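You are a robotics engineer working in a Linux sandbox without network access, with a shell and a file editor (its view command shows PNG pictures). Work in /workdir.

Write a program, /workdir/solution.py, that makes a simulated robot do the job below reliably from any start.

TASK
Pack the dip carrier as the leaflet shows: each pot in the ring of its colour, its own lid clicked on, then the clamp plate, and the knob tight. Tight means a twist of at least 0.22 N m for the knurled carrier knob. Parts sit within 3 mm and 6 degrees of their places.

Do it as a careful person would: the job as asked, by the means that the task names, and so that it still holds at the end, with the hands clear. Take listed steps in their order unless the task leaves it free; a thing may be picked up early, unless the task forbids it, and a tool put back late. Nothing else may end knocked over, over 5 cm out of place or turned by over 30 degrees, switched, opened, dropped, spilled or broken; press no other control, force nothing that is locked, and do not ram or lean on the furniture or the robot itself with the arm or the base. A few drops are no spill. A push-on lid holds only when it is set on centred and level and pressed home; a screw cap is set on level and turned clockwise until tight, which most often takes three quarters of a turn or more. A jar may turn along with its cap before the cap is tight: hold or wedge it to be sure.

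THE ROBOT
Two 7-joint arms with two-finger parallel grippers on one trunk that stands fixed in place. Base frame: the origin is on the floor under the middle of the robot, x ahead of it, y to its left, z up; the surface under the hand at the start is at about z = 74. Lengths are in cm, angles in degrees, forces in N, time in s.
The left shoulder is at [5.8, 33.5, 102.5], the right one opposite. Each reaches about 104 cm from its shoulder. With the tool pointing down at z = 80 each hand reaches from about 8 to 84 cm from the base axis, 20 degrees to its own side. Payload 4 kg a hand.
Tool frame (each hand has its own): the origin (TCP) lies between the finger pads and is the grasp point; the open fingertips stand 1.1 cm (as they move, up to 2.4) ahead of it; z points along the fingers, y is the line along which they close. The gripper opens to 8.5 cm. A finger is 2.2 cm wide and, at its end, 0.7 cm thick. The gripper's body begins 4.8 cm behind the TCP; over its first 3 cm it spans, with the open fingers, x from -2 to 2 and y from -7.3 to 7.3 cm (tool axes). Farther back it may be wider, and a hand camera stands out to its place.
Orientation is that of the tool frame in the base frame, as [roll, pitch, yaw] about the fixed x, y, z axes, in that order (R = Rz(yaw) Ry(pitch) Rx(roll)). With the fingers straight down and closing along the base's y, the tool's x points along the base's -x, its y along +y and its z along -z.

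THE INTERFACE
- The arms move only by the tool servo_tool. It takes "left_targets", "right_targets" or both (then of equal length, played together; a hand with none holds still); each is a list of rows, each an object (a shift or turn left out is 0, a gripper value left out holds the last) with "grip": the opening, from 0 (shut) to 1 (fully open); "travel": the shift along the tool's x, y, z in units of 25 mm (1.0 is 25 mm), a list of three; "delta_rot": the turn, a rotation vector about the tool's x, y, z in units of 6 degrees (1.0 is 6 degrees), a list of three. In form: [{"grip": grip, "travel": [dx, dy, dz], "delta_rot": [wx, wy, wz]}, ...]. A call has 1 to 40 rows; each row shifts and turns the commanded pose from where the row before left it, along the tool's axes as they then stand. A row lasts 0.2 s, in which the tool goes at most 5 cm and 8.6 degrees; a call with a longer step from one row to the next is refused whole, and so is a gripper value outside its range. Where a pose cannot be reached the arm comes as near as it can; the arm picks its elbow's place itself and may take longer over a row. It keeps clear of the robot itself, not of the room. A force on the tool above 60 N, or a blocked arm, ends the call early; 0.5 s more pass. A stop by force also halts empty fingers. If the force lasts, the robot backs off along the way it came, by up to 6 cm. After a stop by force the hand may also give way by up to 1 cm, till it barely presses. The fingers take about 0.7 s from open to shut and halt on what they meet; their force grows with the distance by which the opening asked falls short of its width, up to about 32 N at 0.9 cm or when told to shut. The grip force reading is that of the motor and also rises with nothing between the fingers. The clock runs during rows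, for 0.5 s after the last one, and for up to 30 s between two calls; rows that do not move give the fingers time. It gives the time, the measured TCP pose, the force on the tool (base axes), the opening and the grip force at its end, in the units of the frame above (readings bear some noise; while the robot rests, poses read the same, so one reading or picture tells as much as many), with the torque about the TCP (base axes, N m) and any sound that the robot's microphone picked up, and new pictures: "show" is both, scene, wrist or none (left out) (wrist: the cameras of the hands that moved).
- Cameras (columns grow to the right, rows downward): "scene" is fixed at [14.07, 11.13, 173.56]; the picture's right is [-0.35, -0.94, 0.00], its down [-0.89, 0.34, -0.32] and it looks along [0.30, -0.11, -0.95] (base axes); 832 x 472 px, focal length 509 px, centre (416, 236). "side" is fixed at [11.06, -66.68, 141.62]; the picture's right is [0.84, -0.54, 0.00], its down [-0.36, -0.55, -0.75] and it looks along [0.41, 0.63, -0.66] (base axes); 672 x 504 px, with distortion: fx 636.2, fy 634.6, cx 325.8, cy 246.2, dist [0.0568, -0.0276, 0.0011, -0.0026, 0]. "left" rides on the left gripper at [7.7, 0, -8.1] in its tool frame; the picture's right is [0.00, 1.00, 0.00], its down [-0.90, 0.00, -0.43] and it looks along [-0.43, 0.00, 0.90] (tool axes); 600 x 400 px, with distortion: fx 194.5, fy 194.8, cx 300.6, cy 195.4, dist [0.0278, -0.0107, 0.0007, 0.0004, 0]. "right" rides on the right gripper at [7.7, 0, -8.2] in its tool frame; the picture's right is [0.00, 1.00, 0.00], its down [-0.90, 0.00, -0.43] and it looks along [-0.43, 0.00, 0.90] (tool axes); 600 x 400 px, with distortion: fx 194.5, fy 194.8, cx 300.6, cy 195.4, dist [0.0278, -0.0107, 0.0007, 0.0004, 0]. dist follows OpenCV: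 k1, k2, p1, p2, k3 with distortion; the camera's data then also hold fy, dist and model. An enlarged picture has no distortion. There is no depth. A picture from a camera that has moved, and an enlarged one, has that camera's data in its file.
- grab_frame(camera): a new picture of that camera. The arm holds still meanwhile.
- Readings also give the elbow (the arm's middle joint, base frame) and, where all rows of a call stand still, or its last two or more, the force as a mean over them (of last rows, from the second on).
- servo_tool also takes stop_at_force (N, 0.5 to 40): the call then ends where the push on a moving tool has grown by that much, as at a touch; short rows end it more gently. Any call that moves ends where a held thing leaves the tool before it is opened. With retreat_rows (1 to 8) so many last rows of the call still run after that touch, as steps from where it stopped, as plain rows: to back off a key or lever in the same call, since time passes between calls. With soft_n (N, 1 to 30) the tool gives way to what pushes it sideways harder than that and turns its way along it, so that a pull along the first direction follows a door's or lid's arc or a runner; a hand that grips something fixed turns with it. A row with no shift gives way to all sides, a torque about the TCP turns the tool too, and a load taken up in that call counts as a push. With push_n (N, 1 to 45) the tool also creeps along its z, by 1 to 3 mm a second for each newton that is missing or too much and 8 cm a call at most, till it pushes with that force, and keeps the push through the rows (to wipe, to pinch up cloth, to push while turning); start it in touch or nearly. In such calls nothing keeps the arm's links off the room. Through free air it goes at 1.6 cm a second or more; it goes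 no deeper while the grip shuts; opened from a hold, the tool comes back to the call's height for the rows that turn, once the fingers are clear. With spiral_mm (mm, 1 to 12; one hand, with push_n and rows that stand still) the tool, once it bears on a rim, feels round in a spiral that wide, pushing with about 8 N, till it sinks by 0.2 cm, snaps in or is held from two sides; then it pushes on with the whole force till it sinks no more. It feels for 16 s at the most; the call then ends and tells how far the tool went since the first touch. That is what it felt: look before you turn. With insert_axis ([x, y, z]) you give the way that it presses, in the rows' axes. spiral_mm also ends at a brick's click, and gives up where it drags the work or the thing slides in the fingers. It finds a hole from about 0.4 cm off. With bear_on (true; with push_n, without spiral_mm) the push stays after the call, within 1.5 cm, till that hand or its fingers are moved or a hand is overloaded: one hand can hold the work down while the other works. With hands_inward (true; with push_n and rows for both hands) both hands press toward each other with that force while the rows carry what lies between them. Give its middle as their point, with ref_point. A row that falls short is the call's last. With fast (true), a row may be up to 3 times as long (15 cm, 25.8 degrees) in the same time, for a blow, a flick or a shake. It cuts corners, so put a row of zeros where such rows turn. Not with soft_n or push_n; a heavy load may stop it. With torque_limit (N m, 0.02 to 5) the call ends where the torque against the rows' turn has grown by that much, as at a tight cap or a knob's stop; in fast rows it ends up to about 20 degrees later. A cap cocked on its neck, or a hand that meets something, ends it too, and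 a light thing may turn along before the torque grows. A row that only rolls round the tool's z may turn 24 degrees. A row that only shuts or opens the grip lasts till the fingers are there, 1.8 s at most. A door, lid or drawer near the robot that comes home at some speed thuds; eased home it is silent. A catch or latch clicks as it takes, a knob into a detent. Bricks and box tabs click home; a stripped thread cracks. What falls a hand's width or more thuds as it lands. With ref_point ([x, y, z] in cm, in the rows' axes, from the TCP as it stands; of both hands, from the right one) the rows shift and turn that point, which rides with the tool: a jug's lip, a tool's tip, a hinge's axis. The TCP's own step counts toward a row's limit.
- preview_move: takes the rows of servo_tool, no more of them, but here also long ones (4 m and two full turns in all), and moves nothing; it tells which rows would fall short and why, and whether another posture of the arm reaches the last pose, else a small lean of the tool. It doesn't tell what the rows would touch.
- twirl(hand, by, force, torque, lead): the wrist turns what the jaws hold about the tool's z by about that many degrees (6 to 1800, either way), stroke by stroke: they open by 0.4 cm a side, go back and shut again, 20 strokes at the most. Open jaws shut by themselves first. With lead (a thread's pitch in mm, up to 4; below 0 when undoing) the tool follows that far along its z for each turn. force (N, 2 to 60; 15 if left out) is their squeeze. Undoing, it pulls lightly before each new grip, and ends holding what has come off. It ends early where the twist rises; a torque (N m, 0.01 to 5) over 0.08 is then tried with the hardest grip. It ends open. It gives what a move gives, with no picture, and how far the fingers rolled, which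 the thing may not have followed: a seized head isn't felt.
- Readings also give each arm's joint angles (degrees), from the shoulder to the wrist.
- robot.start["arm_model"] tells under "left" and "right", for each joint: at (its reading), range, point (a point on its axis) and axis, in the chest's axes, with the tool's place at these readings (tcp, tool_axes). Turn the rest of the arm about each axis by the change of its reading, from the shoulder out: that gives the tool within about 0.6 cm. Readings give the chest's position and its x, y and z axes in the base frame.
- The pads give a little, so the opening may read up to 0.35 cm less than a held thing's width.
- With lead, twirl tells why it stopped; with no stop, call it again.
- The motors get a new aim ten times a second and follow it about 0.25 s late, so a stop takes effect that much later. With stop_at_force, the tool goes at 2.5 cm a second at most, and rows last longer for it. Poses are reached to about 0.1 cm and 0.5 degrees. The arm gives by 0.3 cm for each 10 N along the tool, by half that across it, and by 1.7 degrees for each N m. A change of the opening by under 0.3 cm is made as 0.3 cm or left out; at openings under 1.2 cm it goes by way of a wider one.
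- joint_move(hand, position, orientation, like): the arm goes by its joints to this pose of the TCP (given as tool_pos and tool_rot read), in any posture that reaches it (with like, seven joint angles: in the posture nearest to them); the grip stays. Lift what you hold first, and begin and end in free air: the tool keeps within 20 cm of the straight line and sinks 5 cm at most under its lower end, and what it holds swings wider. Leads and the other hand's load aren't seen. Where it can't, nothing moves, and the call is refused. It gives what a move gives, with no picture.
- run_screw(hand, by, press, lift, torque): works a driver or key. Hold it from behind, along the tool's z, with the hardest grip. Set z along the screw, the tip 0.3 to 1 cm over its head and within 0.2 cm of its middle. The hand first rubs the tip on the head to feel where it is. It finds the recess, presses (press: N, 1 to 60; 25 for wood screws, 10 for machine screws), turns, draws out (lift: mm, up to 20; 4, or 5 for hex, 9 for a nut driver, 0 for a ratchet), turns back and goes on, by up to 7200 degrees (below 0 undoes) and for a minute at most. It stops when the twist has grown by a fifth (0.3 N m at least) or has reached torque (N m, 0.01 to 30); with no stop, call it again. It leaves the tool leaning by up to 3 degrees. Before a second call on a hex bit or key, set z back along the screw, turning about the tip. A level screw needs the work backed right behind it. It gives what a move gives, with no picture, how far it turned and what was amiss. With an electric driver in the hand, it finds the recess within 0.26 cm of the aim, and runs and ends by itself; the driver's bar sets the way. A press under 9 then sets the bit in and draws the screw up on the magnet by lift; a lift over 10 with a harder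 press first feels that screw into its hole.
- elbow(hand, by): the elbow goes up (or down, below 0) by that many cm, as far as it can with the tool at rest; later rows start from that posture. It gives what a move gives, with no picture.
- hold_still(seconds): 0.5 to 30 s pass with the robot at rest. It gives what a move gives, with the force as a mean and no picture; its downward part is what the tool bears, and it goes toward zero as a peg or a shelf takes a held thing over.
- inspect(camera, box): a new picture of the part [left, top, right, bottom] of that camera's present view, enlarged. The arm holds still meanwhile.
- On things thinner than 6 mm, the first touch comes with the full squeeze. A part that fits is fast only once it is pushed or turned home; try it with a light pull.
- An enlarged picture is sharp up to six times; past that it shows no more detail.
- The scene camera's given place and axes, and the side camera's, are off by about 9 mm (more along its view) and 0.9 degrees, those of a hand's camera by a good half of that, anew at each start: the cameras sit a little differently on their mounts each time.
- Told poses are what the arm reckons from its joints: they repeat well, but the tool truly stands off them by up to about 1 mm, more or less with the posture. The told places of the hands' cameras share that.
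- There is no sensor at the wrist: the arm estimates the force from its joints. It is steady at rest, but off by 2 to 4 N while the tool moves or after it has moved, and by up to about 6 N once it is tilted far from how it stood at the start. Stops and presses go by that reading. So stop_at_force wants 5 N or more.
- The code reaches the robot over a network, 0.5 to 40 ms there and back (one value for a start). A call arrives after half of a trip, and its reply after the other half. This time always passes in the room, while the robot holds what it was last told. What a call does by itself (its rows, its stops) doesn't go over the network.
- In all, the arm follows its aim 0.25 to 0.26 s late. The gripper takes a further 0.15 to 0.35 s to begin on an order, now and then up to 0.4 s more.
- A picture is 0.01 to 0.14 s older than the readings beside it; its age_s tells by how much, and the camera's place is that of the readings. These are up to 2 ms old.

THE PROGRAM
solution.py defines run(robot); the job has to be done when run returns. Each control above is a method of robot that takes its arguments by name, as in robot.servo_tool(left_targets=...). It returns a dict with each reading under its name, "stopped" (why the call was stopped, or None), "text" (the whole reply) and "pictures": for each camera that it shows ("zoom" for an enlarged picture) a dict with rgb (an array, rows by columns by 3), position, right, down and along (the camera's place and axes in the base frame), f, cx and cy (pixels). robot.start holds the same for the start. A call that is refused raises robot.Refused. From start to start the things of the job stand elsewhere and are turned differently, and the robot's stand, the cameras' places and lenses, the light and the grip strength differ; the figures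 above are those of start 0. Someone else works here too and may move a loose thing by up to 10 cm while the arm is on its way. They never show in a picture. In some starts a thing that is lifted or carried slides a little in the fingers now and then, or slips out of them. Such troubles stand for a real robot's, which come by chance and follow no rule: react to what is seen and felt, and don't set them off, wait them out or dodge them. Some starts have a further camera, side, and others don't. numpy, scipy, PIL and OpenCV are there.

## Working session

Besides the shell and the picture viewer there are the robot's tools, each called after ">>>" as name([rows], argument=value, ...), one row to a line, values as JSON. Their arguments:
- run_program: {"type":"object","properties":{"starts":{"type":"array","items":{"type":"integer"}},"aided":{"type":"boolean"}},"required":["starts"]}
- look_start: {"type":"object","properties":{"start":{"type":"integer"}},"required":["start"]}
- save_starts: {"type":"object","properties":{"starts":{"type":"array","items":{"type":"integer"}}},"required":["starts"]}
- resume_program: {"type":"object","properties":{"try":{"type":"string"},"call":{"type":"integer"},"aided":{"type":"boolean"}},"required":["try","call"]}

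Start 0 reads:
time_s: 0.0
left_tool_pos: [48.23, 25.08, 99.36]
left_tool_rot: [179.9, 0.2, 180.0]
left_force: [0.0, 0.0, 0.0]
left_moment: [0.0, 0.0, 0.0]
left_gripper_width: 8.53
left_finger_force: 0.0
left_joint angles: [-22.1, 26.5, -48.6, 92.0, 20.9, 70.8, 149.6]
left_elbow: [22.71, 40.6, 140.29]
right_tool_pos: [42.88, -16.55, 106.75]
right_tool_rot: [180.0, 0.0, 180.0]
right_force: [0.0, 0.0, 0.0]
right_moment: [0.0, 0.0, 0.0]
right_gripper_width: 8.53
right_finger_force: 0.1
right_joint angles: [-9.8, 18.5, -46.6, 86.4, 13.5, 80.9, 142.6]
right_elbow: [18.6, -35.88, 142.51]
chest position: [-0.01, 0.01, 102.47]
chest axes: [[1.0, 0.0004, 0.0], [-0.0004, 1.0, 0.0], [0.0, 0.0, 1.0]]
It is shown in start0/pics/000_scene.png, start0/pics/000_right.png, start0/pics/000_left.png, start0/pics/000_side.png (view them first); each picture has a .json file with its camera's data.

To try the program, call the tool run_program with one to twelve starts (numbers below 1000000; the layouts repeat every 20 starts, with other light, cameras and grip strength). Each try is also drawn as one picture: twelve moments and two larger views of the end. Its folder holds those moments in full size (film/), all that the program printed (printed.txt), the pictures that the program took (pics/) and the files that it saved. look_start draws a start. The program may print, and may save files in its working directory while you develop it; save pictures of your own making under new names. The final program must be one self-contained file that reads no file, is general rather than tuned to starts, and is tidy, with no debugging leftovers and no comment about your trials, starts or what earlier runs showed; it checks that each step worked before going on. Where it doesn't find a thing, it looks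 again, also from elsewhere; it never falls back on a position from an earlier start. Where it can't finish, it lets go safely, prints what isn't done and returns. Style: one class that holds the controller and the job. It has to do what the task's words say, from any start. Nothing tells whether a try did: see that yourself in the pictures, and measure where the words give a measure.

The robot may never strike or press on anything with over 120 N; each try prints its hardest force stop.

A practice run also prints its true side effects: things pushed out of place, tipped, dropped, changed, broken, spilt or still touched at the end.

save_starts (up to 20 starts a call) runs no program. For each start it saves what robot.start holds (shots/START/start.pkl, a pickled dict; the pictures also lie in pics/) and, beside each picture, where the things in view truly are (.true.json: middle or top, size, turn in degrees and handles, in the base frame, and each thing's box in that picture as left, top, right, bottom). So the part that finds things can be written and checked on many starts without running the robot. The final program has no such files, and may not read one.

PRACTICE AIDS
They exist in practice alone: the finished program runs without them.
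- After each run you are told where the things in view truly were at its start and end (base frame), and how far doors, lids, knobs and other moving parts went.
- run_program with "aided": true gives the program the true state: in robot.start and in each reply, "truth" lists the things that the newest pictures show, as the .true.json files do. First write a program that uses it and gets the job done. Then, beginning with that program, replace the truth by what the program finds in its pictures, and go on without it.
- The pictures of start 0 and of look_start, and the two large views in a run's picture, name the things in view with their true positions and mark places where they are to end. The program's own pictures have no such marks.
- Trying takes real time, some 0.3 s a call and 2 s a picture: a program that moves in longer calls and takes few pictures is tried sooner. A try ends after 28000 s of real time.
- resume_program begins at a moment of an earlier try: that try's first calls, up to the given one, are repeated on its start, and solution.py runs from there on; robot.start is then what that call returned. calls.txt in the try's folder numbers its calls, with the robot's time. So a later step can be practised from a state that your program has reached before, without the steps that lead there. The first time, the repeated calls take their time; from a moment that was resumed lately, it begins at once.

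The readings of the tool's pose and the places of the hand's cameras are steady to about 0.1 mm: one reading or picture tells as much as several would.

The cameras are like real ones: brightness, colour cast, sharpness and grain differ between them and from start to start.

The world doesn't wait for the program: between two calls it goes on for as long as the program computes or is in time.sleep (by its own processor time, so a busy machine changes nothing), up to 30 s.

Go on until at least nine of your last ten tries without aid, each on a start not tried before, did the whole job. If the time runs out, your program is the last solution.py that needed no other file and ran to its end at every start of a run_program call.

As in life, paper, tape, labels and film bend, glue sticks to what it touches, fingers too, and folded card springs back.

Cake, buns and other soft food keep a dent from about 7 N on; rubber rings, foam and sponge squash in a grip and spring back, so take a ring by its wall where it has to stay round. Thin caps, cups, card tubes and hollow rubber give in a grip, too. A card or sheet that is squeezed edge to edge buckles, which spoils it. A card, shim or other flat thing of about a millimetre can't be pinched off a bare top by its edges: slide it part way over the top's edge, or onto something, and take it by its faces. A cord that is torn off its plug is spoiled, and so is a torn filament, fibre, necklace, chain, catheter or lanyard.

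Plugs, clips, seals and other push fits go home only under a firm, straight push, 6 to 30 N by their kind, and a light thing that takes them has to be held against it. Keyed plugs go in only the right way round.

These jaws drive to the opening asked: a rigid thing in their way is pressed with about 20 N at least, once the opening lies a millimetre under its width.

```bash
cd /workdir; ls -laR . | head -60; cat start0/pics/*.json; nproc; python3 -V
```

```text
.:
total 16
drwxr-xr-x  4 agent agent 4096 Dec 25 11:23 .
drwxr-xr-x 22 root  root  4096 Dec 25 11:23 ..
drwxr-xr-x  2 agent agent 4096 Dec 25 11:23 pics
drwxr-xr-x  3 agent agent 4096 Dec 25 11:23 start0

./pics:
total 8
drwxr-xr-x 2 agent agent 4096 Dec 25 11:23 .
drwxr-xr-x 4 agent agent 4096 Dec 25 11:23 ..

./start0:
total 12
drwxr-xr-x 3 agent agent 4096 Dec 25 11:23 .
drwxr-xr-x 4 agent agent 4096 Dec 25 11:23 ..
drwxr-xr-x 2 agent agent 4096 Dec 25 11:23 pics

./start0/pics:
total 1652
drwxr-xr-x 2 agent agent   4096 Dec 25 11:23 .
drwxr-xr-x 3 agent agent   4096 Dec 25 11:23 ..
-rw-r--r-- 1 agent agent    271 Jan  1  1970 000_left.json
-rw-r--r-- 1 agent agent 294256 Jan  1  1970 000_left.png
-rw-r--r-- 1 agent agent    273 Jan  1  1970 000_right.json
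-rw-r--r-- 1 agent agent 391604 Jan  1  1970 000_right.png
-rw-r--r-- 1 agent agent    197 Jan  1  1970 000_scene.json
-rw-r--r-- 1 agent agent 531626 Jan  1  1970 000_scene.png
-rw-r--r-- 1 agent agent    275 Jan  1  1970 000_side.json
-rw-r--r-- 1 agent agent 445547 Jan  1  1970 000_side.png
{"position": [40.61, 25.11, 107.5], "right": [-0.0001, 1.0, 0.0009], "down": [0.9017, -0.0004, 0.4324], "along": [0.4324, 0.0009, -0.9017], "f": 194.5, "cx": 300.6, "cy": 195.4, "fy": 194.8, "dist": [0.0278, -0.0107, 0.0007, 0.0004, 0], "model": "radial", "age_s": 0.109}{"position": [35.28, -16.53, 114.86], "right": [0.0002, 1.0, -0.0011], "down": [0.9036, 0.0002, 0.4285], "along": [0.4285, -0.0011, -0.9036], "f": 194.5, "cx": 300.6, "cy": 195.4, "fy": 194.8, "dist": [0.0278, -0.0107, 0.0007, 0.0004, 0], "model": "radial", "age_s": 0.132}{"position": [14.07, 11.13, 173.56], "right": [-0.3538, -0.9353, 0.0], "down": [-0.8857, 0.3351, -0.3214], "along": [0.3006, -0.1137, -0.9469], "f": 509.2, "cx": 416.0, "cy": 236.0, "age_s": 0.115}{"position": [11.06, -66.68, 141.62], "right": [0.8393, -0.5437, 0.0], "down": [-0.3569, -0.551, -0.7544], "along": [0.4101, 0.6331, -0.6565], "f": 636.2, "cx": 325.8, "cy": 246.2, "fy": 634.6, "dist": [0.0568, -0.0276, 0.0011, -0.0026, 0], "model": "radial", "age_s": 0.135}2
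Python 3.13.15
```

View /workdir/start0/pics/000_scene.png

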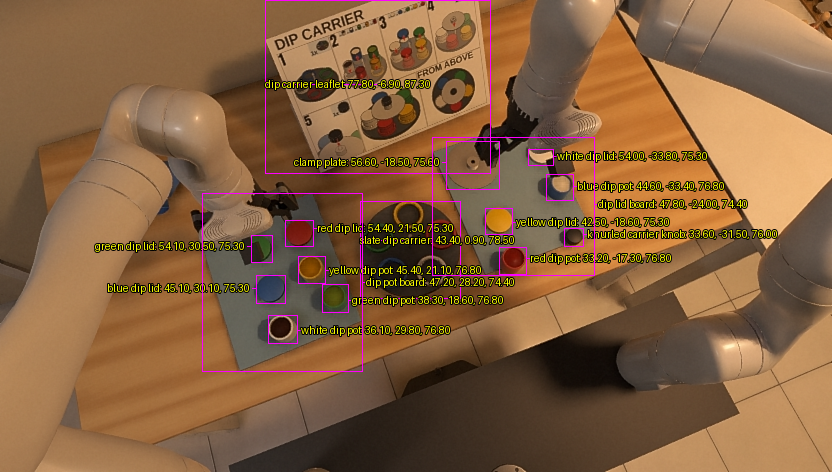

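View /workdir/start0/pics/000_right.png

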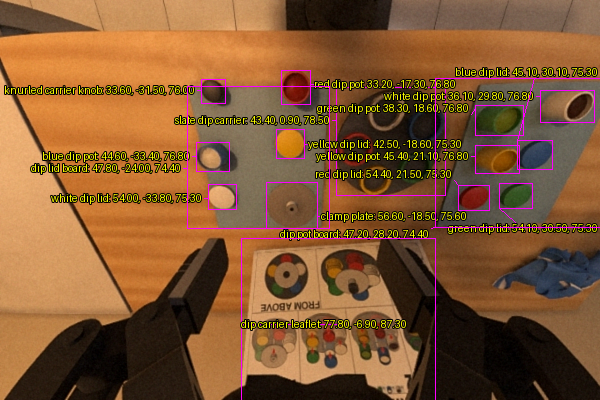

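View /workdir/start0/pics/000_left.png

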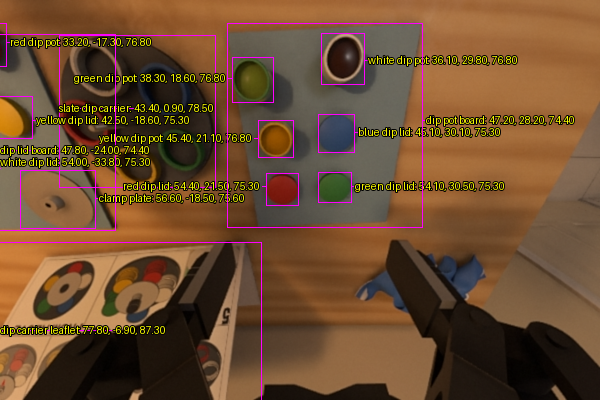

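View /workdir/start0/pics/000_side.png

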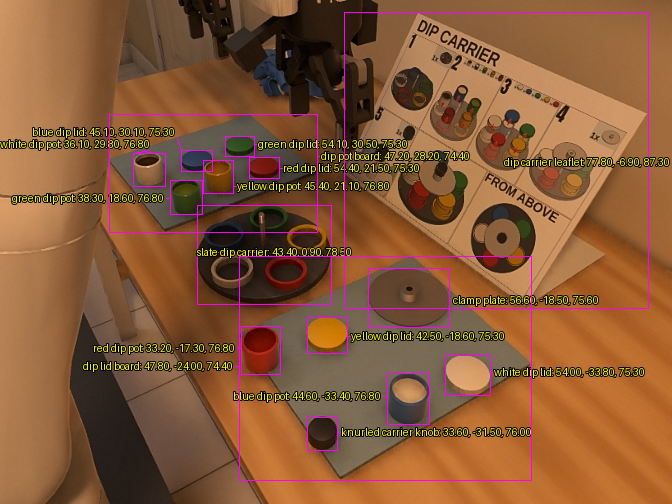

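>>> save_starts(starts=[0,1,2,3,4,5,6,7,8,9,10,11,12,13,14,15,16,17,18,19])

```text
shots/0: start.pkl, pics/000_scene.true.json, pics/000_right.true.json, pics/000_left.true.json, pics/000_side.true.json
shots/1: start.pkl, pics/000_scene.true.json, pics/000_right.true.json, pics/000_left.true.json, pics/000_side.true.json
shots/2: start.pkl, pics/000_scene.true.json, pics/000_right.true.json, pics/000_left.true.json, pics/000_side.true.json
shots/3: start.pkl, pics/000_scene.true.json, pics/000_right.true.json, pics/000_left.true.json, pics/000_side.true.json
shots/4: start.pkl, pics/000_scene.true.json, pics/000_right.true.json, pics/000_left.true.json, pics/000_side.true.json
shots/5: start.pkl, pics/000_scene.true.json, pics/000_right.true.json, pics/000_left.true.json, pics/000_side.true.json
shots/6: start.pkl, pics/000_scene.true.json, pics/000_right.true.json, pics/000_left.true.json, pics/000_side.true.json
shots/7: start.pkl, pics/000_scene.true.json, pics/000_right.true.json, pics/000_left.true.json, pics/000_side.true.json
shots/8: start.pkl, pics/000_scene.true.json, pics/000_right.true.json, pics/000_left.true.json, pics/000_side.true.json
shots/9: start.pkl, pics/000_scene.true.json, pics/000_right.true.json, pics/000_left.true.json, pics/000_side.true.json
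shots/10: start.pkl, pics/000_scene.true.json, pics/000_right.true.json, pics/000_left.true.json, pics/000_side.true.json
shots/11: start.pkl, pics/000_scene.true.json, pics/000_right.true.json, pics/000_left.true.json, pics/000_side.true.json
shots/12: start.pkl, pics/000_scene.true.json, pics/000_right.true.json, pics/000_left.true.json, pics/000_side.true.json
shots/13: start.pkl, pics/000_scene.true.json, pics/000_right.true.json, pics/000_left.true.json, pics/000_side.true.json
shots/14: start.pkl, pics/000_scene.true.json, pics/000_right.true.json, pics/000_left.true.json, pics/000_side.true.json
shots/15: start.pkl, pics/000_scene.true.json, pics/000_right.true.json, pics/000_left.true.json, pics/000_side.true.json
shots/16: start.pkl, pics/000_scene.true.json, pics/000_right.true.json, pics/000_left.true.json, pics/000_side.true.json
shots/17: start.pkl, pics/000_scene.true.json, pics/000_right.true.json, pics/000_left.true.json, pics/000_side.true.json
shots/18: start.pkl, pics/000_scene.true.json, pics/000_right.true.json, pics/000_left.true.json, pics/000_side.true.json
shots/19: start.pkl, pics/000_scene.true.json, pics/000_right.true.json, pics/000_left.true.json, pics/000_side.true.json
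```

```bash
cd /workdir; ls -R shots/0; cat shots/0/pics/000_scene.true.json; python3 -c "
import pickle
s=pickle.load(open('shots/0/start.pkl','rb'))
for k,v in s.items():
    if k=='pictures':
        for c,p in v.items(): print(c,{a:(b if a!='rgb' else b.shape) for a,b in p.items()})
    else: print(k,repr(v))
"; pip list 2>/dev/null; free -g
```

```text
shots/0:
pics
start.pkl

shots/0/pics:
000_left.json
000_left.png
000_left.true.json
000_right.json
000_right.png
000_right.true.json
000_scene.json
000_scene.png
000_scene.true.json
000_side.json
000_side.png
000_side.true.json
{"time_s": 0.0, "things": [{"name": "slate dip carrier", "centre": [43.4, 0.9, 78.5], "size": [20.6, 20.6, 8.9], "yaw": 1.0, "tilt": 0, "foot_top_z": [74.0, 82.9], "box": [360, 201, 460, 298]}, {"name": "red dip pot", "centre": [33.2, -17.3, 76.8], "size": [4.7, 4.7, 4.0], "yaw": 67.0, "tilt": 0, "foot_top_z": [74.8, 78.8], "box": [499, 247, 526, 274]}, {"name": "yellow dip pot", "centre": [45.4, 21.1, 76.8], "size": [4.7, 4.7, 4.0], "yaw": 92.0, "tilt": 0, "foot_top_z": [74.8, 78.8], "box": [298, 256, 325, 283]}, {"name": "green dip pot", "centre": [38.3, 18.6, 76.8], "size": [4.7, 4.7, 4.0], "yaw": 64.0, "tilt": 0, "foot_top_z": [74.8, 78.8], "box": [322, 284, 348, 312]}, {"name": "blue dip pot", "centre": [44.6, -33.4, 76.8], "size": [4.7, 4.7, 4.0], "yaw": -136.0, "tilt": 0, "foot_top_z": [74.8, 78.8], "box": [546, 174, 573, 200]}, {"name": "white dip pot", "centre": [36.1, 29.8, 76.8], "size": [4.7, 4.7, 4.0], "yaw": 92.0, "tilt": 0, "foot_top_z": [74.8, 78.8], "box": [268, 315, 297, 343]}, {"name": "clamp plate", "centre": [56.6, -18.5, 75.6], "size": [11.6, 11.6, 1.7], "yaw": 90.0, "tilt": 0, "foot_top_z": [74.8, 76.5], "box": [446, 141, 499, 189]}, {"name": "red dip lid", "centre": [54.4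, 21.5, 75.3], "size": [5.5, 5.5, 1.1], "yaw": 92.0, "tilt": 0, "foot_top_z": [74.8, 75.9], "box": [285, 220, 313, 246]}, {"name": "yellow dip lid", "centre": [42.5, -18.6, 75.3], "size": [5.5, 5.5, 1.1], "yaw": -17.0, "tilt": 0, "foot_top_z": [74.8, 75.9], "box": [485, 208, 512, 234]}, {"name": "green dip lid", "centre": [54.1, 30.5, 75.3], "size": [5.5, 5.5, 1.1], "yaw": 92.0, "tilt": 0, "foot_top_z": [74.8, 75.9], "box": [251, 235, 272, 262]}, {"name": "blue dip lid", "centre": [45.1, 30.1, 75.3], "size": [5.5, 5.5, 1.1], "yaw": 92.0, "tilt": 0, "foot_top_z": [74.8, 75.9], "box": [256, 275, 285, 303]}, {"name": "white dip lid", "centre": [54.0, -33.8, 75.3], "size": [5.5, 5.5, 1.1], "yaw": 31.0, "tilt": 0, "foot_top_z": [74.8, 75.9], "box": [528, 149, 553, 165]}, {"name": "knurled carrier knob", "centre": [33.6, -31.5, 76.0], "size": [3.4, 3.4, 2.5], "yaw": 54.0, "tilt": 0, "foot_top_z": [74.8, 77.3], "box": [564, 228, 583, 246]}, {"name": "dip pot board", "centre": [47.2, 28.2, 74.4], "size": [25.0, 30.0, 0.8], "yaw": -88.0, "tilt": 0, "foot_top_z": [74.0, 74.8], "box": [202, 193, 362, 371]}, {"name": "dip lid board", "centre": [47.8, -24.0, 74.4], "size": [25.0, 30.0, 0.8], "yaw": -90.0, "tilt": 0, "foot_top_z": [74.0, 74.8], "box": [432, 137, 594, 275]}, {"name": "dip carrier leaflet", "centre": [77.8, -6.9, 87.3], "size": [42.0, 19.3, 26.5], "yaw": -85.0, "tilt": 0, "foot_top_z": [74.0, 100.5], "box": [265, 0, 490, 173]}]}stopped None
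text 'time_s: 0.0\nleft_tool_pos: [48.23, 25.08, 99.36]\nleft_tool_rot: [179.9, 0.2, 180.0]\nleft_force: [0.0, 0.0, 0.0]\nleft_moment: [0.0, 0.0, 0.0]\nleft_gripper_width: 8.53\nleft_finger_force: 0.0\nleft_joint angles: [-22.1, 26.5, -48.6, 92.0, 20.9, 70.8, 149.6]\nleft_elbow: [22.71, 40.6, 140.29]\nright_tool_pos: [42.88, -16.55, 106.75]\nright_tool_rot: [180.0, 0.0, 180.0]\nright_force: [0.0, 0.0, 0.0]\nright_moment: [0.0, 0.0, 0.0]\nright_gripper_width: 8.53\nright_finger_force: 0.1\nright_joint angles: [-9.8, 18.5, -46.6, 86.4, 13.5, 80.9, 142.6]\nright_elbow: [18.6, -35.88, 142.51]\nchest position: [-0.01, 0.01, 102.47]\nchest axes: [[1.0, 0.0004, 0.0], [-0.0004, 1.0, 0.0], [0.0, 0.0, 1.0]]'
time_s 0.0
left_tool_pos [48.23, 25.08, 99.36]
left_tool_rot [179.9, 0.2, 180.0]
left_force [0.0, 0.0, 0.0]
left_moment [0.0, 0.0, 0.0]
left_gripper_width 8.53
left_finger_force 0.0
left_joint angles [-22.1, 26.5, -48.6, 92.0, 20.9, 70.8, 149.6]
left_elbow [22.71, 40.6, 140.29]
right_tool_pos [42.88, -16.55, 106.75]
right_tool_rot [180.0, 0.0, 180.0]
right_force [0.0, 0.0, 0.0]
right_moment [0.0, 0.0, 0.0]
right_gripper_width 8.53
right_finger_force 0.1
right_joint angles [-9.8, 18.5, -46.6, 86.4, 13.5, 80.9, 142.6]
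right_elbow [18.6, -35.88, 142.51]
chest position [-0.01, 0.01, 102.47]
chest axes [[1.0, 0.0004, 0.0], [-0.0004, 1.0, 0.0], [0.0, 0.0, 1.0]]
scene {'position': array([ 14.07,  11.13, 173.56]), 'right': array([-0.3538, -0.9353,  0.    ]), 'down': array([-0.8857,  0.3351, -0.3214]), 'along': array([ 0.3006, -0.1137, -0.9469]), 'f': 509.2, 'cx': 416.0, 'cy': 236.0, 'age_s': 0.115, 'rgb': (472, 832, 3)}
right {'position': array([ 35.28, -16.53, 114.86]), 'right': array([ 2.0e-04,  1.0e+00, -1.1e-03]), 'down': array([9.036e-01, 2.000e-04, 4.285e-01]), 'along': array([ 0.4285, -0.0011, -0.9036]), 'f': 194.5, 'cx': 300.6, 'cy': 195.4, 'fy': 194.8, 'dist': array([ 0.0278, -0.0107,  0.0007,  0.0004,  0.    ]), 'model': 'radial', 'age_s': 0.132, 'rgb': (400, 600, 3)}
left {'position': array([ 40.61,  25.11, 107.5 ]), 'right': array([-1.e-04,  1.e+00,  9.e-04]), 'down': array([ 9.017e-01, -4.000e-04,  4.324e-01]), 'along': array([ 4.324e-01,  9.000e-04, -9.017e-01]), 'f': 194.5, 'cx': 300.6, 'cy': 195.4, 'fy': 194.8, 'dist': array([ 0.0278, -0.0107,  0.0007,  0.0004,  0.    ]), 'model': 'radial', 'age_s': 0.109, 'rgb': (400, 600, 3)}
side {'position': array([ 11.06, -66.68, 141.62]), 'right': array([ 0.8393, -0.5437,  0.    ]), 'down': array([-0.3569, -0.551 , -0.7544]), 'along': array([ 0.4101,  0.6331, -0.6565]), 'f': 636.2, 'cx': 325.8, 'cy': 246.2, 'fy': 634.6, 'dist': array([ 0.0568, -0.0276,  0.0011, -0.0026,  0.    ]), 'model': 'radial', 'age_s': 0.135, 'rgb': (504, 672, 3)}
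arm_model {'left': {'at': [-22.09, 26.54, -48.56, 91.97, 20.94, 70.8, 149.58], 'range': [[-175.0, 175.0], [-126.0, 126.0], [-175.0, 175.0], [2.0, 145.0], [-175.0, 175.0], [-117.0, 117.0], [-175.0, 175.0]], 'point': [[6.0, 33.0, -12.84], [5.8, 33.5, 0.0], [14.27, 37.62, 18.82], [22.74, 40.61, 37.86], [39.51, 30.1, 31.27], [48.14, 25.03, 27.82], [48.2, 25.04, 11.07]], 'axis': [[0.0, 0.0, -1.0], [-0.3761, 0.9266, 0.0], [0.414, 0.168, 0.8947], [0.3725, 0.8655, -0.3349], [0.8159, -0.4774, -0.3262], [0.506, 0.8625, 0.0032], [0.004, 0.0013, -1.0]], 'slides': [False, False, False, False, False, False, False], 'tcp': [48.25, 25.06, -3.13], 'tool_axes': [[-1.0, -0.0004, -0.004], [-0.0004, 1.0, 0.0013], [0.004, 0.0013, -1.0]]}, 'right': {'at': [-9.83, 18.51, -46.57, 86.38, 13.51, 80.94, 142.62], 'range': [[-175.0, 175.0], [-126.0, 126.0], [-175.0, 175.0], [2.0, 145.0], [-175.0, 175.0], [-117.0, 117.0], [-175.0, 175.0]], 'point': [[6.0, -33.0, -12.84], [5.91, -33.53, 0.0], [12.38, -35.3, 19.95], [18.61, -35.93, 40.05], [34.6, -22.93, 36.9], [42.9, -16.56, 35.22], [42.88, -16.56, 18.48]], 'axis': [[0.0, 0.0, 1.0], [0.1708, 0.9853, 0.0], [-0.3129, 0.0542, -0.9482], [-0.5611, 0.795, 0.2306], [-0.7846, -0.5996, 0.1581], [-0.6072, 0.7945, -0.0001], [0.0005, 0.0005, 1.0]], 'slides': [False, False, False, False, False, False, False], 'tcp': [42.88, -16.56, 4.27], 'tool_axes': [[-1.0, -0.0002, 0.0005], [-0.0002, 1.0, -0.0005], [-0.0005, -0.0005, -1.0]]}}
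               total        used        free      shared  buff/cache   available
Mem:               3           0           3           0           0           3
Swap:              0           0           0
```

```bash
cd /workdir; python3 -c "
import json,glob,pickle,numpy as np
for i in range(20):
    s=pickle.load(open(f'shots/{i}/start.pkl','rb'))
    T={}
    for f in glob.glob(f'shots/{i}/pics/*.true.json'):
        for t in json.load(open(f))['things']: T[t['name']]=t
    print('== start',i,s['left_tool_pos'],s['left_tool_rot'],s['right_tool_pos'],s['right_tool_rot'],s['chest position'],list(s['pictures']), s['pictures']['scene']['position'])
    for n,t in T.items(): print('   ',n,t['centre'],t['size'],t['yaw'],t['foot_top_z'],{k:v for k,v in t.items() if k not in ('name','centre','size','yaw','foot_top_z','box','tilt')})
" > all.txt; head -150 all.txt; python3 -c "import cv2,scipy,numpy;print(cv2.__version__,scipy.__version__,numpy.__version__)"; python3 -c "import matplotlib" ; python3 -c "import sklearn"; python3 -c "import torch"
```

```text
== start 0 [48.23, 25.08, 99.36] [179.9, 0.2, 180.0] [42.88, -16.55, 106.75] [180.0, 0.0, 180.0] [-0.01, 0.01, 102.47] ['scene', 'right', 'left', 'side'] [ 14.07  11.13 173.56]
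    slate dip carrier [43.4, 0.9, 78.5] [20.6, 20.6, 8.9] 1.0 [74.0, 82.9] {}
    red dip pot [33.2, -17.3, 76.8] [4.7, 4.7, 4.0] 67.0 [74.8, 78.8] {}
    yellow dip pot [45.4, 21.1, 76.8] [4.7, 4.7, 4.0] 92.0 [74.8, 78.8] {}
    green dip pot [38.3, 18.6, 76.8] [4.7, 4.7, 4.0] 64.0 [74.8, 78.8] {}
    blue dip pot [44.6, -33.4, 76.8] [4.7, 4.7, 4.0] -136.0 [74.8, 78.8] {}
    white dip pot [36.1, 29.8, 76.8] [4.7, 4.7, 4.0] 92.0 [74.8, 78.8] {}
    clamp plate [56.6, -18.5, 75.6] [11.6, 11.6, 1.7] 90.0 [74.8, 76.5] {}
    red dip lid [54.4, 21.5, 75.3] [5.5, 5.5, 1.1] 92.0 [74.8, 75.9] {}
    yellow dip lid [42.5, -18.6, 75.3] [5.5, 5.5, 1.1] -17.0 [74.8, 75.9] {}
    green dip lid [54.1, 30.5, 75.3] [5.5, 5.5, 1.1] 92.0 [74.8, 75.9] {}
    blue dip lid [45.1, 30.1, 75.3] [5.5, 5.5, 1.1] 92.0 [74.8, 75.9] {}
    white dip lid [54.0, -33.8, 75.3] [5.5, 5.5, 1.1] 31.0 [74.8, 75.9] {}
    knurled carrier knob [33.6, -31.5, 76.0] [3.4, 3.4, 2.5] 54.0 [74.8, 77.3] {}
    dip pot board [47.2, 28.2, 74.4] [25.0, 30.0, 0.8] -88.0 [74.0, 74.8] {}
    dip lid board [47.8, -24.0, 74.4] [25.0, 30.0, 0.8] -90.0 [74.0, 74.8] {}
    dip carrier leaflet [77.8, -6.9, 87.3] [42.0, 19.3, 26.5] -85.0 [74.0, 100.5] {}
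== start 1 [51.39, 17.71, 101.79] [-180.0, 0.1, 180.0] [51.56, -17.16, 103.81] [-180.0, -0.1, 179.9] [-0.01, -0.0, 102.46] ['scene', 'right', 'left', 'side'] [ 16.91  -1.47 175.71]
    slate dip carrier [52.6, 1.1, 78.5] [20.6, 20.6, 8.9] -91.0 [74.0, 82.9] {}
    red dip pot [37.0, -14.6, 76.6] [4.7, 4.7, 4.0] -132.0 [73.6, 79.7] {}
    yellow dip pot [52.9, 19.0, 76.8] [4.7, 4.7, 4.0] 86.0 [74.8, 78.8] {}
    green dip pot [41.8, 19.0, 76.8] [4.7, 4.7, 4.0] 90.0 [74.8, 78.8] {}
    blue dip pot [60.8, -36.2, 76.8] [4.7, 4.7, 4.0] 48.0 [74.8, 78.8] {}
    white dip pot [43.4, 28.2, 76.8] [4.7, 4.7, 4.0] -46.0 [74.8, 78.8] {}
    clamp plate [61.6, -18.5, 75.6] [11.6, 11.6, 1.7] 90.0 [74.8, 76.5] {}
    red dip lid [59.8, 19.0, 75.3] [5.5, 5.5, 1.1] 90.0 [74.8, 75.9] {}
    yellow dip lid [50.0, -17.0, 75.3] [5.5, 5.5, 1.1] 90.0 [74.8, 75.9] {}
    green dip lid [59.7, 31.7, 75.3] [5.5, 5.5, 1.1] 8.0 [74.8, 75.9] {}
    blue dip lid [50.8, 28.0, 75.3] [5.5, 5.5, 1.1] 90.0 [74.8, 75.9] {}
    white dip lid [39.1, -28.6, 75.3] [5.5, 5.5, 1.1] 168.0 [74.8, 75.9] {}
    knurled carrier knob [47.3, -34.7, 76.0] [3.4, 3.4, 2.5] 67.0 [74.8, 77.3] {}
    dip pot board [52.8, 26.0, 74.4] [25.0, 30.0, 0.8] -90.0 [74.0, 74.8] {}
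    dip lid board [52.8, -24.0, 74.4] [25.0, 30.0, 0.8] -90.0 [74.0, 74.8] {}
    dip carrier leaflet [84.4, 2.1, 87.3] [42.0, 19.3, 26.5] -79.0 [74.0, 100.5] {}
== start 2 [51.04, 18.71, 104.06] [180.0, 0.0, -179.9] [42.95, -16.57, 107.05] [179.9, -0.1, 179.9] [-0.03, -0.02, 102.49] ['scene', 'right', 'left', 'side'] [ 60.2  -20.15 211.85]
    slate dip carrier [51.7, 1.4, 78.5] [20.6, 20.6, 8.9] -91.0 [74.0, 82.9] {}
    red dip pot [38.9, -18.3, 76.8] [4.7, 4.7, 4.0] -91.0 [74.8, 78.8] {}
    yellow dip pot [48.9, 16.7, 76.8] [4.7, 4.7, 4.0] -104.0 [74.8, 78.8] {}
    green dip pot [41.8, 19.0, 76.8] [4.7, 4.7, 4.0] 90.0 [74.8, 78.8] {}
    blue dip pot [48.4, -25.0, 76.8] [4.7, 4.7, 4.0] -89.0 [74.8, 78.8] {}
    white dip pot [42.2, 31.5, 76.8] [4.7, 4.7, 4.0] -133.0 [74.8, 78.8] {}
    clamp plate [61.6, -18.3, 75.6] [11.6, 11.6, 1.7] 92.0 [74.8, 76.5] {}
    red dip lid [62.2, 17.1, 75.3] [5.5, 5.5, 1.1] -73.0 [74.8, 75.9] {}
    yellow dip lid [49.9, -17.2, 75.3] [5.5, 5.5, 1.1] 92.0 [74.8, 75.9] {}
    green dip lid [59.8, 30.1, 75.3] [5.5, 5.5, 1.1] 69.0 [74.8, 75.9] {}
    blue dip lid [51.0, 31.4, 75.3] [5.5, 5.5, 1.1] -158.0 [74.8, 75.9] {}
    white dip lid [49.6, -35.0, 75.3] [5.5, 5.5, 1.1] -16.0 [74.8, 75.9] {}
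    knurled carrier knob [35.0, -28.7, 75.2] [3.4, 3.4, 2.5] 167.0 [74.0, 76.5] {}
    dip pot board [52.8, 26.0, 74.4] [25.0, 30.0, 0.8] -90.0 [74.0, 74.8] {}
    dip lid board [53.0, -24.1, 74.4] [25.0, 30.0, 0.8] -88.0 [74.0, 74.8] {}
    dip carrier leaflet [83.0, 3.2, 87.3] [42.0, 19.3, 26.5] -94.0 [74.0, 100.5] {}
== start 3 [47.9, 25.76, 106.05] [180.0, 0.1, 180.0] [42.27, -18.09, 108.86] [179.9, 0.1, -179.9] [-0.0, -0.0, 102.52] ['scene', 'right', 'left', 'side'] [ 10.2    7.88 173.49]
    slate dip carrier [42.8, 1.0, 78.5] [20.6, 20.6, 8.9] -90.0 [74.0, 82.9] {}
    red dip pot [28.9, -13.3, 76.8] [4.7, 4.7, 4.0] 11.0 [74.8, 78.8] {}
    yellow dip pot [42.7, 15.4, 76.8] [4.7, 4.7, 4.0] 85.0 [74.8, 78.8] {}
    green dip pot [31.8, 19.0, 76.8] [4.7, 4.7, 4.0] 90.0 [74.8, 78.8] {}
    blue dip pot [32.8, -35.1, 76.8] [4.7, 4.7, 4.0] 125.0 [74.8, 78.8] {}
    white dip pot [31.8, 26.1, 76.8] [4.7, 4.7, 4.0] -61.0 [74.8, 78.8] {}
    clamp plate [51.6, -18.5, 75.6] [11.6, 11.6, 1.7] 90.0 [74.8, 76.5] {}
    red dip lid [52.3, 18.3, 75.3] [5.5, 5.5, 1.1] 57.0 [74.8, 75.9] {}
    yellow dip lid [40.0, -17.0, 75.3] [5.5, 5.5, 1.1] 90.0 [74.8, 75.9] {}
    green dip lid [49.8, 28.0, 75.3] [5.5, 5.5, 1.1] 90.0 [74.8, 75.9] {}
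    blue dip lid [40.8, 28.0, 75.3] [5.5, 5.5, 1.1] 90.0 [74.8, 75.9] {}
    white dip lid [24.0, -21.4, 74.5] [5.5, 5.5, 1.1] -176.0 [74.0, 75.1] {}
    knurled carrier knob [53.1, -27.4, 76.0] [3.4, 3.4, 2.5] 175.0 [74.8, 77.3] {}
    dip pot board [42.8, 26.0, 74.4] [25.0, 30.0, 0.8] -90.0 [74.0, 74.8] {}
    dip lid board [42.8, -24.0, 74.4] [25.0, 30.0, 0.8] -90.0 [74.0, 74.8] {}
    dip carrier leaflet [71.3, -2.8, 87.3] [42.0, 19.3, 26.5] -85.0 [74.0, 100.5] {}
== start 4 [40.51, 21.81, 108.54] [-180.0, 0.1, 179.9] [42.17, -18.39, 107.35] [-180.0, 0.1, 180.0] [0.01, -0.01, 102.46] ['scene', 'right', 'left', 'side'] [ 18.56  -3.1  176.79]
    slate dip carrier [52.8, 1.0, 78.5] [20.6, 20.6, 8.9] -90.0 [74.0, 82.9] {}
    red dip pot [44.1, -17.9, 76.8] [4.7, 4.7, 4.0] -94.0 [74.8, 78.8] {}
    yellow dip pot [50.9, 16.0, 76.8] [4.7, 4.7, 4.0] -150.0 [74.8, 78.8] {}
    green dip pot [43.2, 21.1, 76.8] [4.7, 4.7, 4.0] -57.0 [74.8, 78.8] {}
    blue dip pot [44.0, -30.8, 76.8] [4.7, 4.7, 4.0] 11.0 [74.8, 78.8] {}
    white dip pot [41.1, 28.2, 76.8] [4.7, 4.7, 4.0] 88.0 [74.8, 78.8] {}
    clamp plate [62.3, -18.2, 75.6] [11.6, 11.6, 1.7] 90.0 [74.8, 76.5] {}
    red dip lid [58.9, 18.7, 75.3] [5.5, 5.5, 1.1] 88.0 [74.8, 75.9] {}
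    yellow dip lid [50.8, -16.7, 75.3] [5.5, 5.5, 1.1] 90.0 [74.8, 75.9] {}
    green dip lid [59.1, 27.7, 75.3] [5.5, 5.5, 1.1] 88.0 [74.8, 75.9] {}
    blue dip lid [50.0, 30.8, 75.3] [5.5, 5.5, 1.1] 166.0 [74.8, 75.9] {}
    white dip lid [55.5, -35.9, 75.3] [5.5, 5.5, 1.1] 73.0 [74.8, 75.9] {}
    knurled carrier knob [34.2, -25.3, 75.2] [3.4, 3.4, 2.5] 156.0 [74.0, 76.5] {}
    dip lid board [53.5, -23.7, 74.4] [25.0, 30.0, 0.8] -90.0 [74.0, 74.8] {}
    dip pot board [52.1, 25.9, 74.4] [25.0, 30.0, 0.8] -92.0 [74.0, 74.8] {}
== start 5 [43.44, 15.01, 110.42] [180.0, 0.0, 180.0] [43.66, -14.47, 105.67] [179.9, 0.0, -180.0] [0.01, 0.01, 102.46] ['scene', 'right', 'left', 'side'] [ 11.13  -1.02 182.72]
    slate dip carrier [45.5, 1.0, 78.5] [20.6, 20.6, 8.9] -89.0 [74.0, 82.9] {}
    red dip pot [28.8, -16.4, 76.8] [4.7, 4.7, 4.0] -144.0 [74.8, 78.8] {}
    yellow dip pot [42.1, 18.5, 76.8] [4.7, 4.7, 4.0] -90.0 [74.8, 78.8] {}
    green dip pot [32.1, 22.7, 76.8] [4.7, 4.7, 4.0] 166.0 [74.8, 78.8] {}
    blue dip pot [37.9, -33.0, 76.8] [4.7, 4.7, 4.0] 4.0 [74.8, 78.8] {}
    white dip pot [30.8, 32.0, 76.8] [4.7, 4.7, 4.0] -106.0 [74.8, 78.8] {}
    clamp plate [51.9, -18.3, 75.6] [11.6, 11.6, 1.7] 90.0 [74.8, 76.5] {}
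    red dip lid [49.8, 20.0, 75.3] [5.5, 5.5, 1.1] 91.0 [74.8, 75.9] {}
    yellow dip lid [38.4, -14.0, 75.3] [5.5, 5.5, 1.1] 1.0 [74.8, 75.9] {}
    green dip lid [50.3, 32.0, 75.3] [5.5, 5.5, 1.1] 28.0 [74.8, 75.9] {}
    blue dip lid [40.8, 28.0, 75.3] [5.5, 5.5, 1.1] -168.0 [74.8, 75.9] {}
    white dip lid [52.9, -41.9, 74.5] [5.5, 5.5, 1.1] 69.0 [74.0, 75.1] {}
    knurled carrier knob [53.1, -29.4, 76.0] [3.4, 3.4, 2.5] 175.0 [74.8, 77.3] {}
    dip lid board [43.1, -23.8, 74.4] [25.0, 30.0, 0.8] -90.0 [74.0, 74.8] {}
    dip pot board [42.6, 26.8, 74.4] [25.0, 30.0, 0.8] -89.0 [74.0, 74.8] {}
    dip carrier leaflet [73.6, 1.0, 87.3] [42.0, 19.3, 26.5] -84.0 [74.0, 100.5] {}
== start 6 [50.24, 20.7, 101.46] [179.9, 0.0, -179.9] [49.26, -22.98, 105.31] [-180.0, 0.0, 180.0] [0.0, -0.03, 102.47] ['scene', 'right', 'left', 'side'] [ 10.44  -1.98 175.33]
    slate dip carrier [45.9, -3.6, 78.5] [20.6, 20.6, 8.9] -92.0 [74.0, 82.9] {}
    red dip pot [31.7, -20.0, 76.5] [4.7, 4.7, 4.0] -78.0 [73.8, 79.3] {}
    yellow dip pot [45.6, 15.5, 76.8] [4.7, 4.7, 4.0] 93.0 [74.8, 78.8] {}
    green dip pot [36.6, 15.1, 76.8] [4.7, 4.7, 4.0] 93.0 [74.8, 78.8] {}
    blue dip pot [51.3, -33.0, 76.8] [4.7, 4.7, 4.0] -178.0 [74.8, 78.8] {}
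    white dip pot [36.2, 24.1, 76.8] [4.7, 4.7, 4.0] 93.0 [74.8, 78.8] {}
    clamp plate [56.6, -23.5, 75.6] [11.6, 11.6, 1.7] 90.0 [74.8, 76.5] {}
    red dip lid [54.6, 15.9, 75.3] [5.5, 5.5, 1.1] 93.0 [74.8, 75.9] {}
    yellow dip lid [61.5, -34.3, 75.3] [5.5, 5.5, 1.1] -89.0 [74.8, 75.9] {}
    green dip lid [54.2, 24.9, 75.3] [5.5, 5.5, 1.1] 93.0 [74.8, 75.9] {}
    blue dip lid [43.2, 23.6, 75.3] [5.5, 5.5, 1.1] -160.0 [74.8, 75.9] {}
    white dip lid [43.6, -34.7, 75.3] [5.5, 5.5, 1.1] -86.0 [74.8, 75.9] {}
    knurled carrier knob [56.8, -40.4, 76.0] [3.4, 3.4, 2.5] -1.0 [74.8, 77.3] {}
    dip pot board [47.3, 22.6, 74.4] [25.0, 30.0, 0.8] -87.0 [74.0, 74.8] {}
    dip lid board [47.8, -29.0, 74.4] [25.0, 30.0, 0.8] -90.0 [74.0, 74.8] {}
    dip carrier leaflet [76.8, 1.4, 87.3] [42.0, 19.3, 26.5] -85.0 [74.0, 100.5] {}
== start 7 [42.88, 16.67, 107.45] [-180.0, 0.0, -179.9] [51.57, -17.11, 102.27] [-180.0, 0.0, -179.9] [0.0, 0.01, 102.46] ['scene', 'right', 'left', 'side'] [ 59.91   1.   178.12]
    slate dip carrier [52.8, 1.0, 78.5] [20.6, 20.6, 8.9] -90.0 [74.0, 82.9] {}
    red dip pot [40.0, -13.6, 76.8] [4.7, 4.7, 4.0] -104.0 [74.8, 78.8] {}
    yellow dip pot [48.1, 16.2, 76.8] [4.7, 4.7, 4.0] -177.0 [74.8, 78.8] {}
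    green dip pot [40.9, 17.9, 76.8] [4.7, 4.7, 4.0] 168.0 [74.8, 78.8] {}
    blue dip pot [58.0, -37.6, 76.6] [4.7, 4.7, 4.0] -101.0 [73.8, 79.3] {}
    white dip pot [41.8, 28.0, 76.8] [4.7, 4.7, 4.0] 90.0 [74.8, 78.8] {}
    clamp plate [61.6, -18.5, 75.6] [11.6, 11.6, 1.7] 90.0 [74.8, 76.5] {}
    red dip lid [62.3, 16.8, 75.3] [5.5, 5.5, 1.1] 67.0 [74.8, 75.9] {}
    yellow dip lid [50.0, -17.0, 75.3] [5.5, 5.5, 1.1] 90.0 [74.8, 75.9] {}
    green dip lid [62.4, 25.7, 75.3] [5.5, 5.5, 1.1] 52.0 [74.8, 75.9] {}
    blue dip lid [48.9, 27.7, 75.3] [5.5, 5.5, 1.1] 165.0 [74.8, 75.9] {}
    white dip lid [45.4, -35.2, 75.3] [5.5, 5.5, 1.1] 41.0 [74.8, 75.9] {}
    knurled carrier knob [60.8, -28.5, 76.0] [3.4, 3.4, 2.5] 140.0 [74.8, 77.3] {}
    dip lid board [52.8, -24.0, 74.4] [25.0, 30.0, 0.8] -90.0 [74.0, 74.8] {}
    dip pot board [52.8, 26.0, 74.4] [25.0, 30.0, 0.8] -90.0 [74.0, 74.8] {}
    dip carrier leaflet [82.1, 3.1, 87.3] [42.0, 19.3, 26.5] -94.0 [74.0, 100.5] {}
== start 8 [49.08, 23.25, 100.91] [180.0, 0.0, -180.0] [44.86, -10.23, 107.65] [-180.0, 0.0, -180.0] [0.01, 0.0, 102.48] ['scene', 'right', 'left', 'side'] [ 19.16  14.58 179.08]
    slate dip carrier [42.0, 6.1, 78.5] [20.6, 20.6, 8.9] -90.0 [74.0, 82.9] {}
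    red dip pot [27.2, -9.3, 76.6] [4.7, 4.7, 4.0] 125.0 [73.7, 79.5] {}
    yellow dip pot [42.7, 22.4, 76.8] [4.7, 4.7, 4.0] -64.0 [74.8, 78.8] {}
    green dip pot [32.4, 23.5, 76.8] [4.7, 4.7, 4.0] 90.0 [74.8, 78.8] {}
    blue dip pot [24.0, -26.6, 76.0] [4.7, 4.7, 4.0] 96.0 [74.0, 78.0] {}
    white dip pot [32.3, 32.5, 76.8] [4.7, 4.7, 4.0] 90.0 [74.8, 78.8] {}
    clamp plate [52.0, -13.7, 75.6] [11.6, 11.6, 1.7] 89.0 [74.8, 76.5] {}
    red dip lid [51.7, 22.0, 75.3] [5.5, 5.5, 1.1] -15.0 [74.8, 75.9] {}
    yellow dip lid [40.7, -10.3, 75.3] [5.5, 5.5, 1.1] -104.0 [74.8, 75.9] {}
    green dip lid [50.6, 35.9, 75.3] [5.5, 5.5, 1.1] -13.0 [74.8, 75.9] {}
    blue dip lid [41.3, 32.5, 75.3] [5.5, 5.5, 1.1] 90.0 [74.8, 75.9] {}
    white dip lid [43.9, -26.9, 75.3] [5.5, 5.5, 1.1] -154.0 [74.8, 75.9] {}
    knurled carrier knob [51.1, -29.6, 76.0] [3.4, 3.4, 2.5] 124.0 [74.8, 77.3] {}
    dip pot board [43.3, 30.5, 74.4] [25.0, 30.0, 0.8] -90.0 [74.0, 74.8] {}
4.12.0 1.16.1 2.3.5Traceback (most recent call last):
  File "<string>", line 1, in <module>
    import matplotlib
ModuleNotFoundError: No module named 'matplotlib'
Traceback (most recent call last):
  File "<string>", line 1, in <module>
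    import sklearn
ModuleNotFoundError: No module named 'sklearn'
Traceback (most recent call last):
  File "<string>", line 1, in <module>
    import torch
ModuleNotFoundError: No module named 'torch'
```

```bash
cd /workdir; mkdir -p v; python3 -c "
import cv2,numpy as np
for g in range(2):
    ims=[cv2.resize(cv2.imread(f'shots/{i}/pics/000_scene.png'),None,fx=.75,fy=.75,interpolation=cv2.INTER_AREA) for i in range(g*10,g*10+10)]
    ims+= [ims[0]*0]*2
    cv2.imwrite(f'v/sc{g}.png',np.vstack([np.hstack(ims[r*3:r*3+3]) for r in range(4)]))
"
```

```text
(no output)
```

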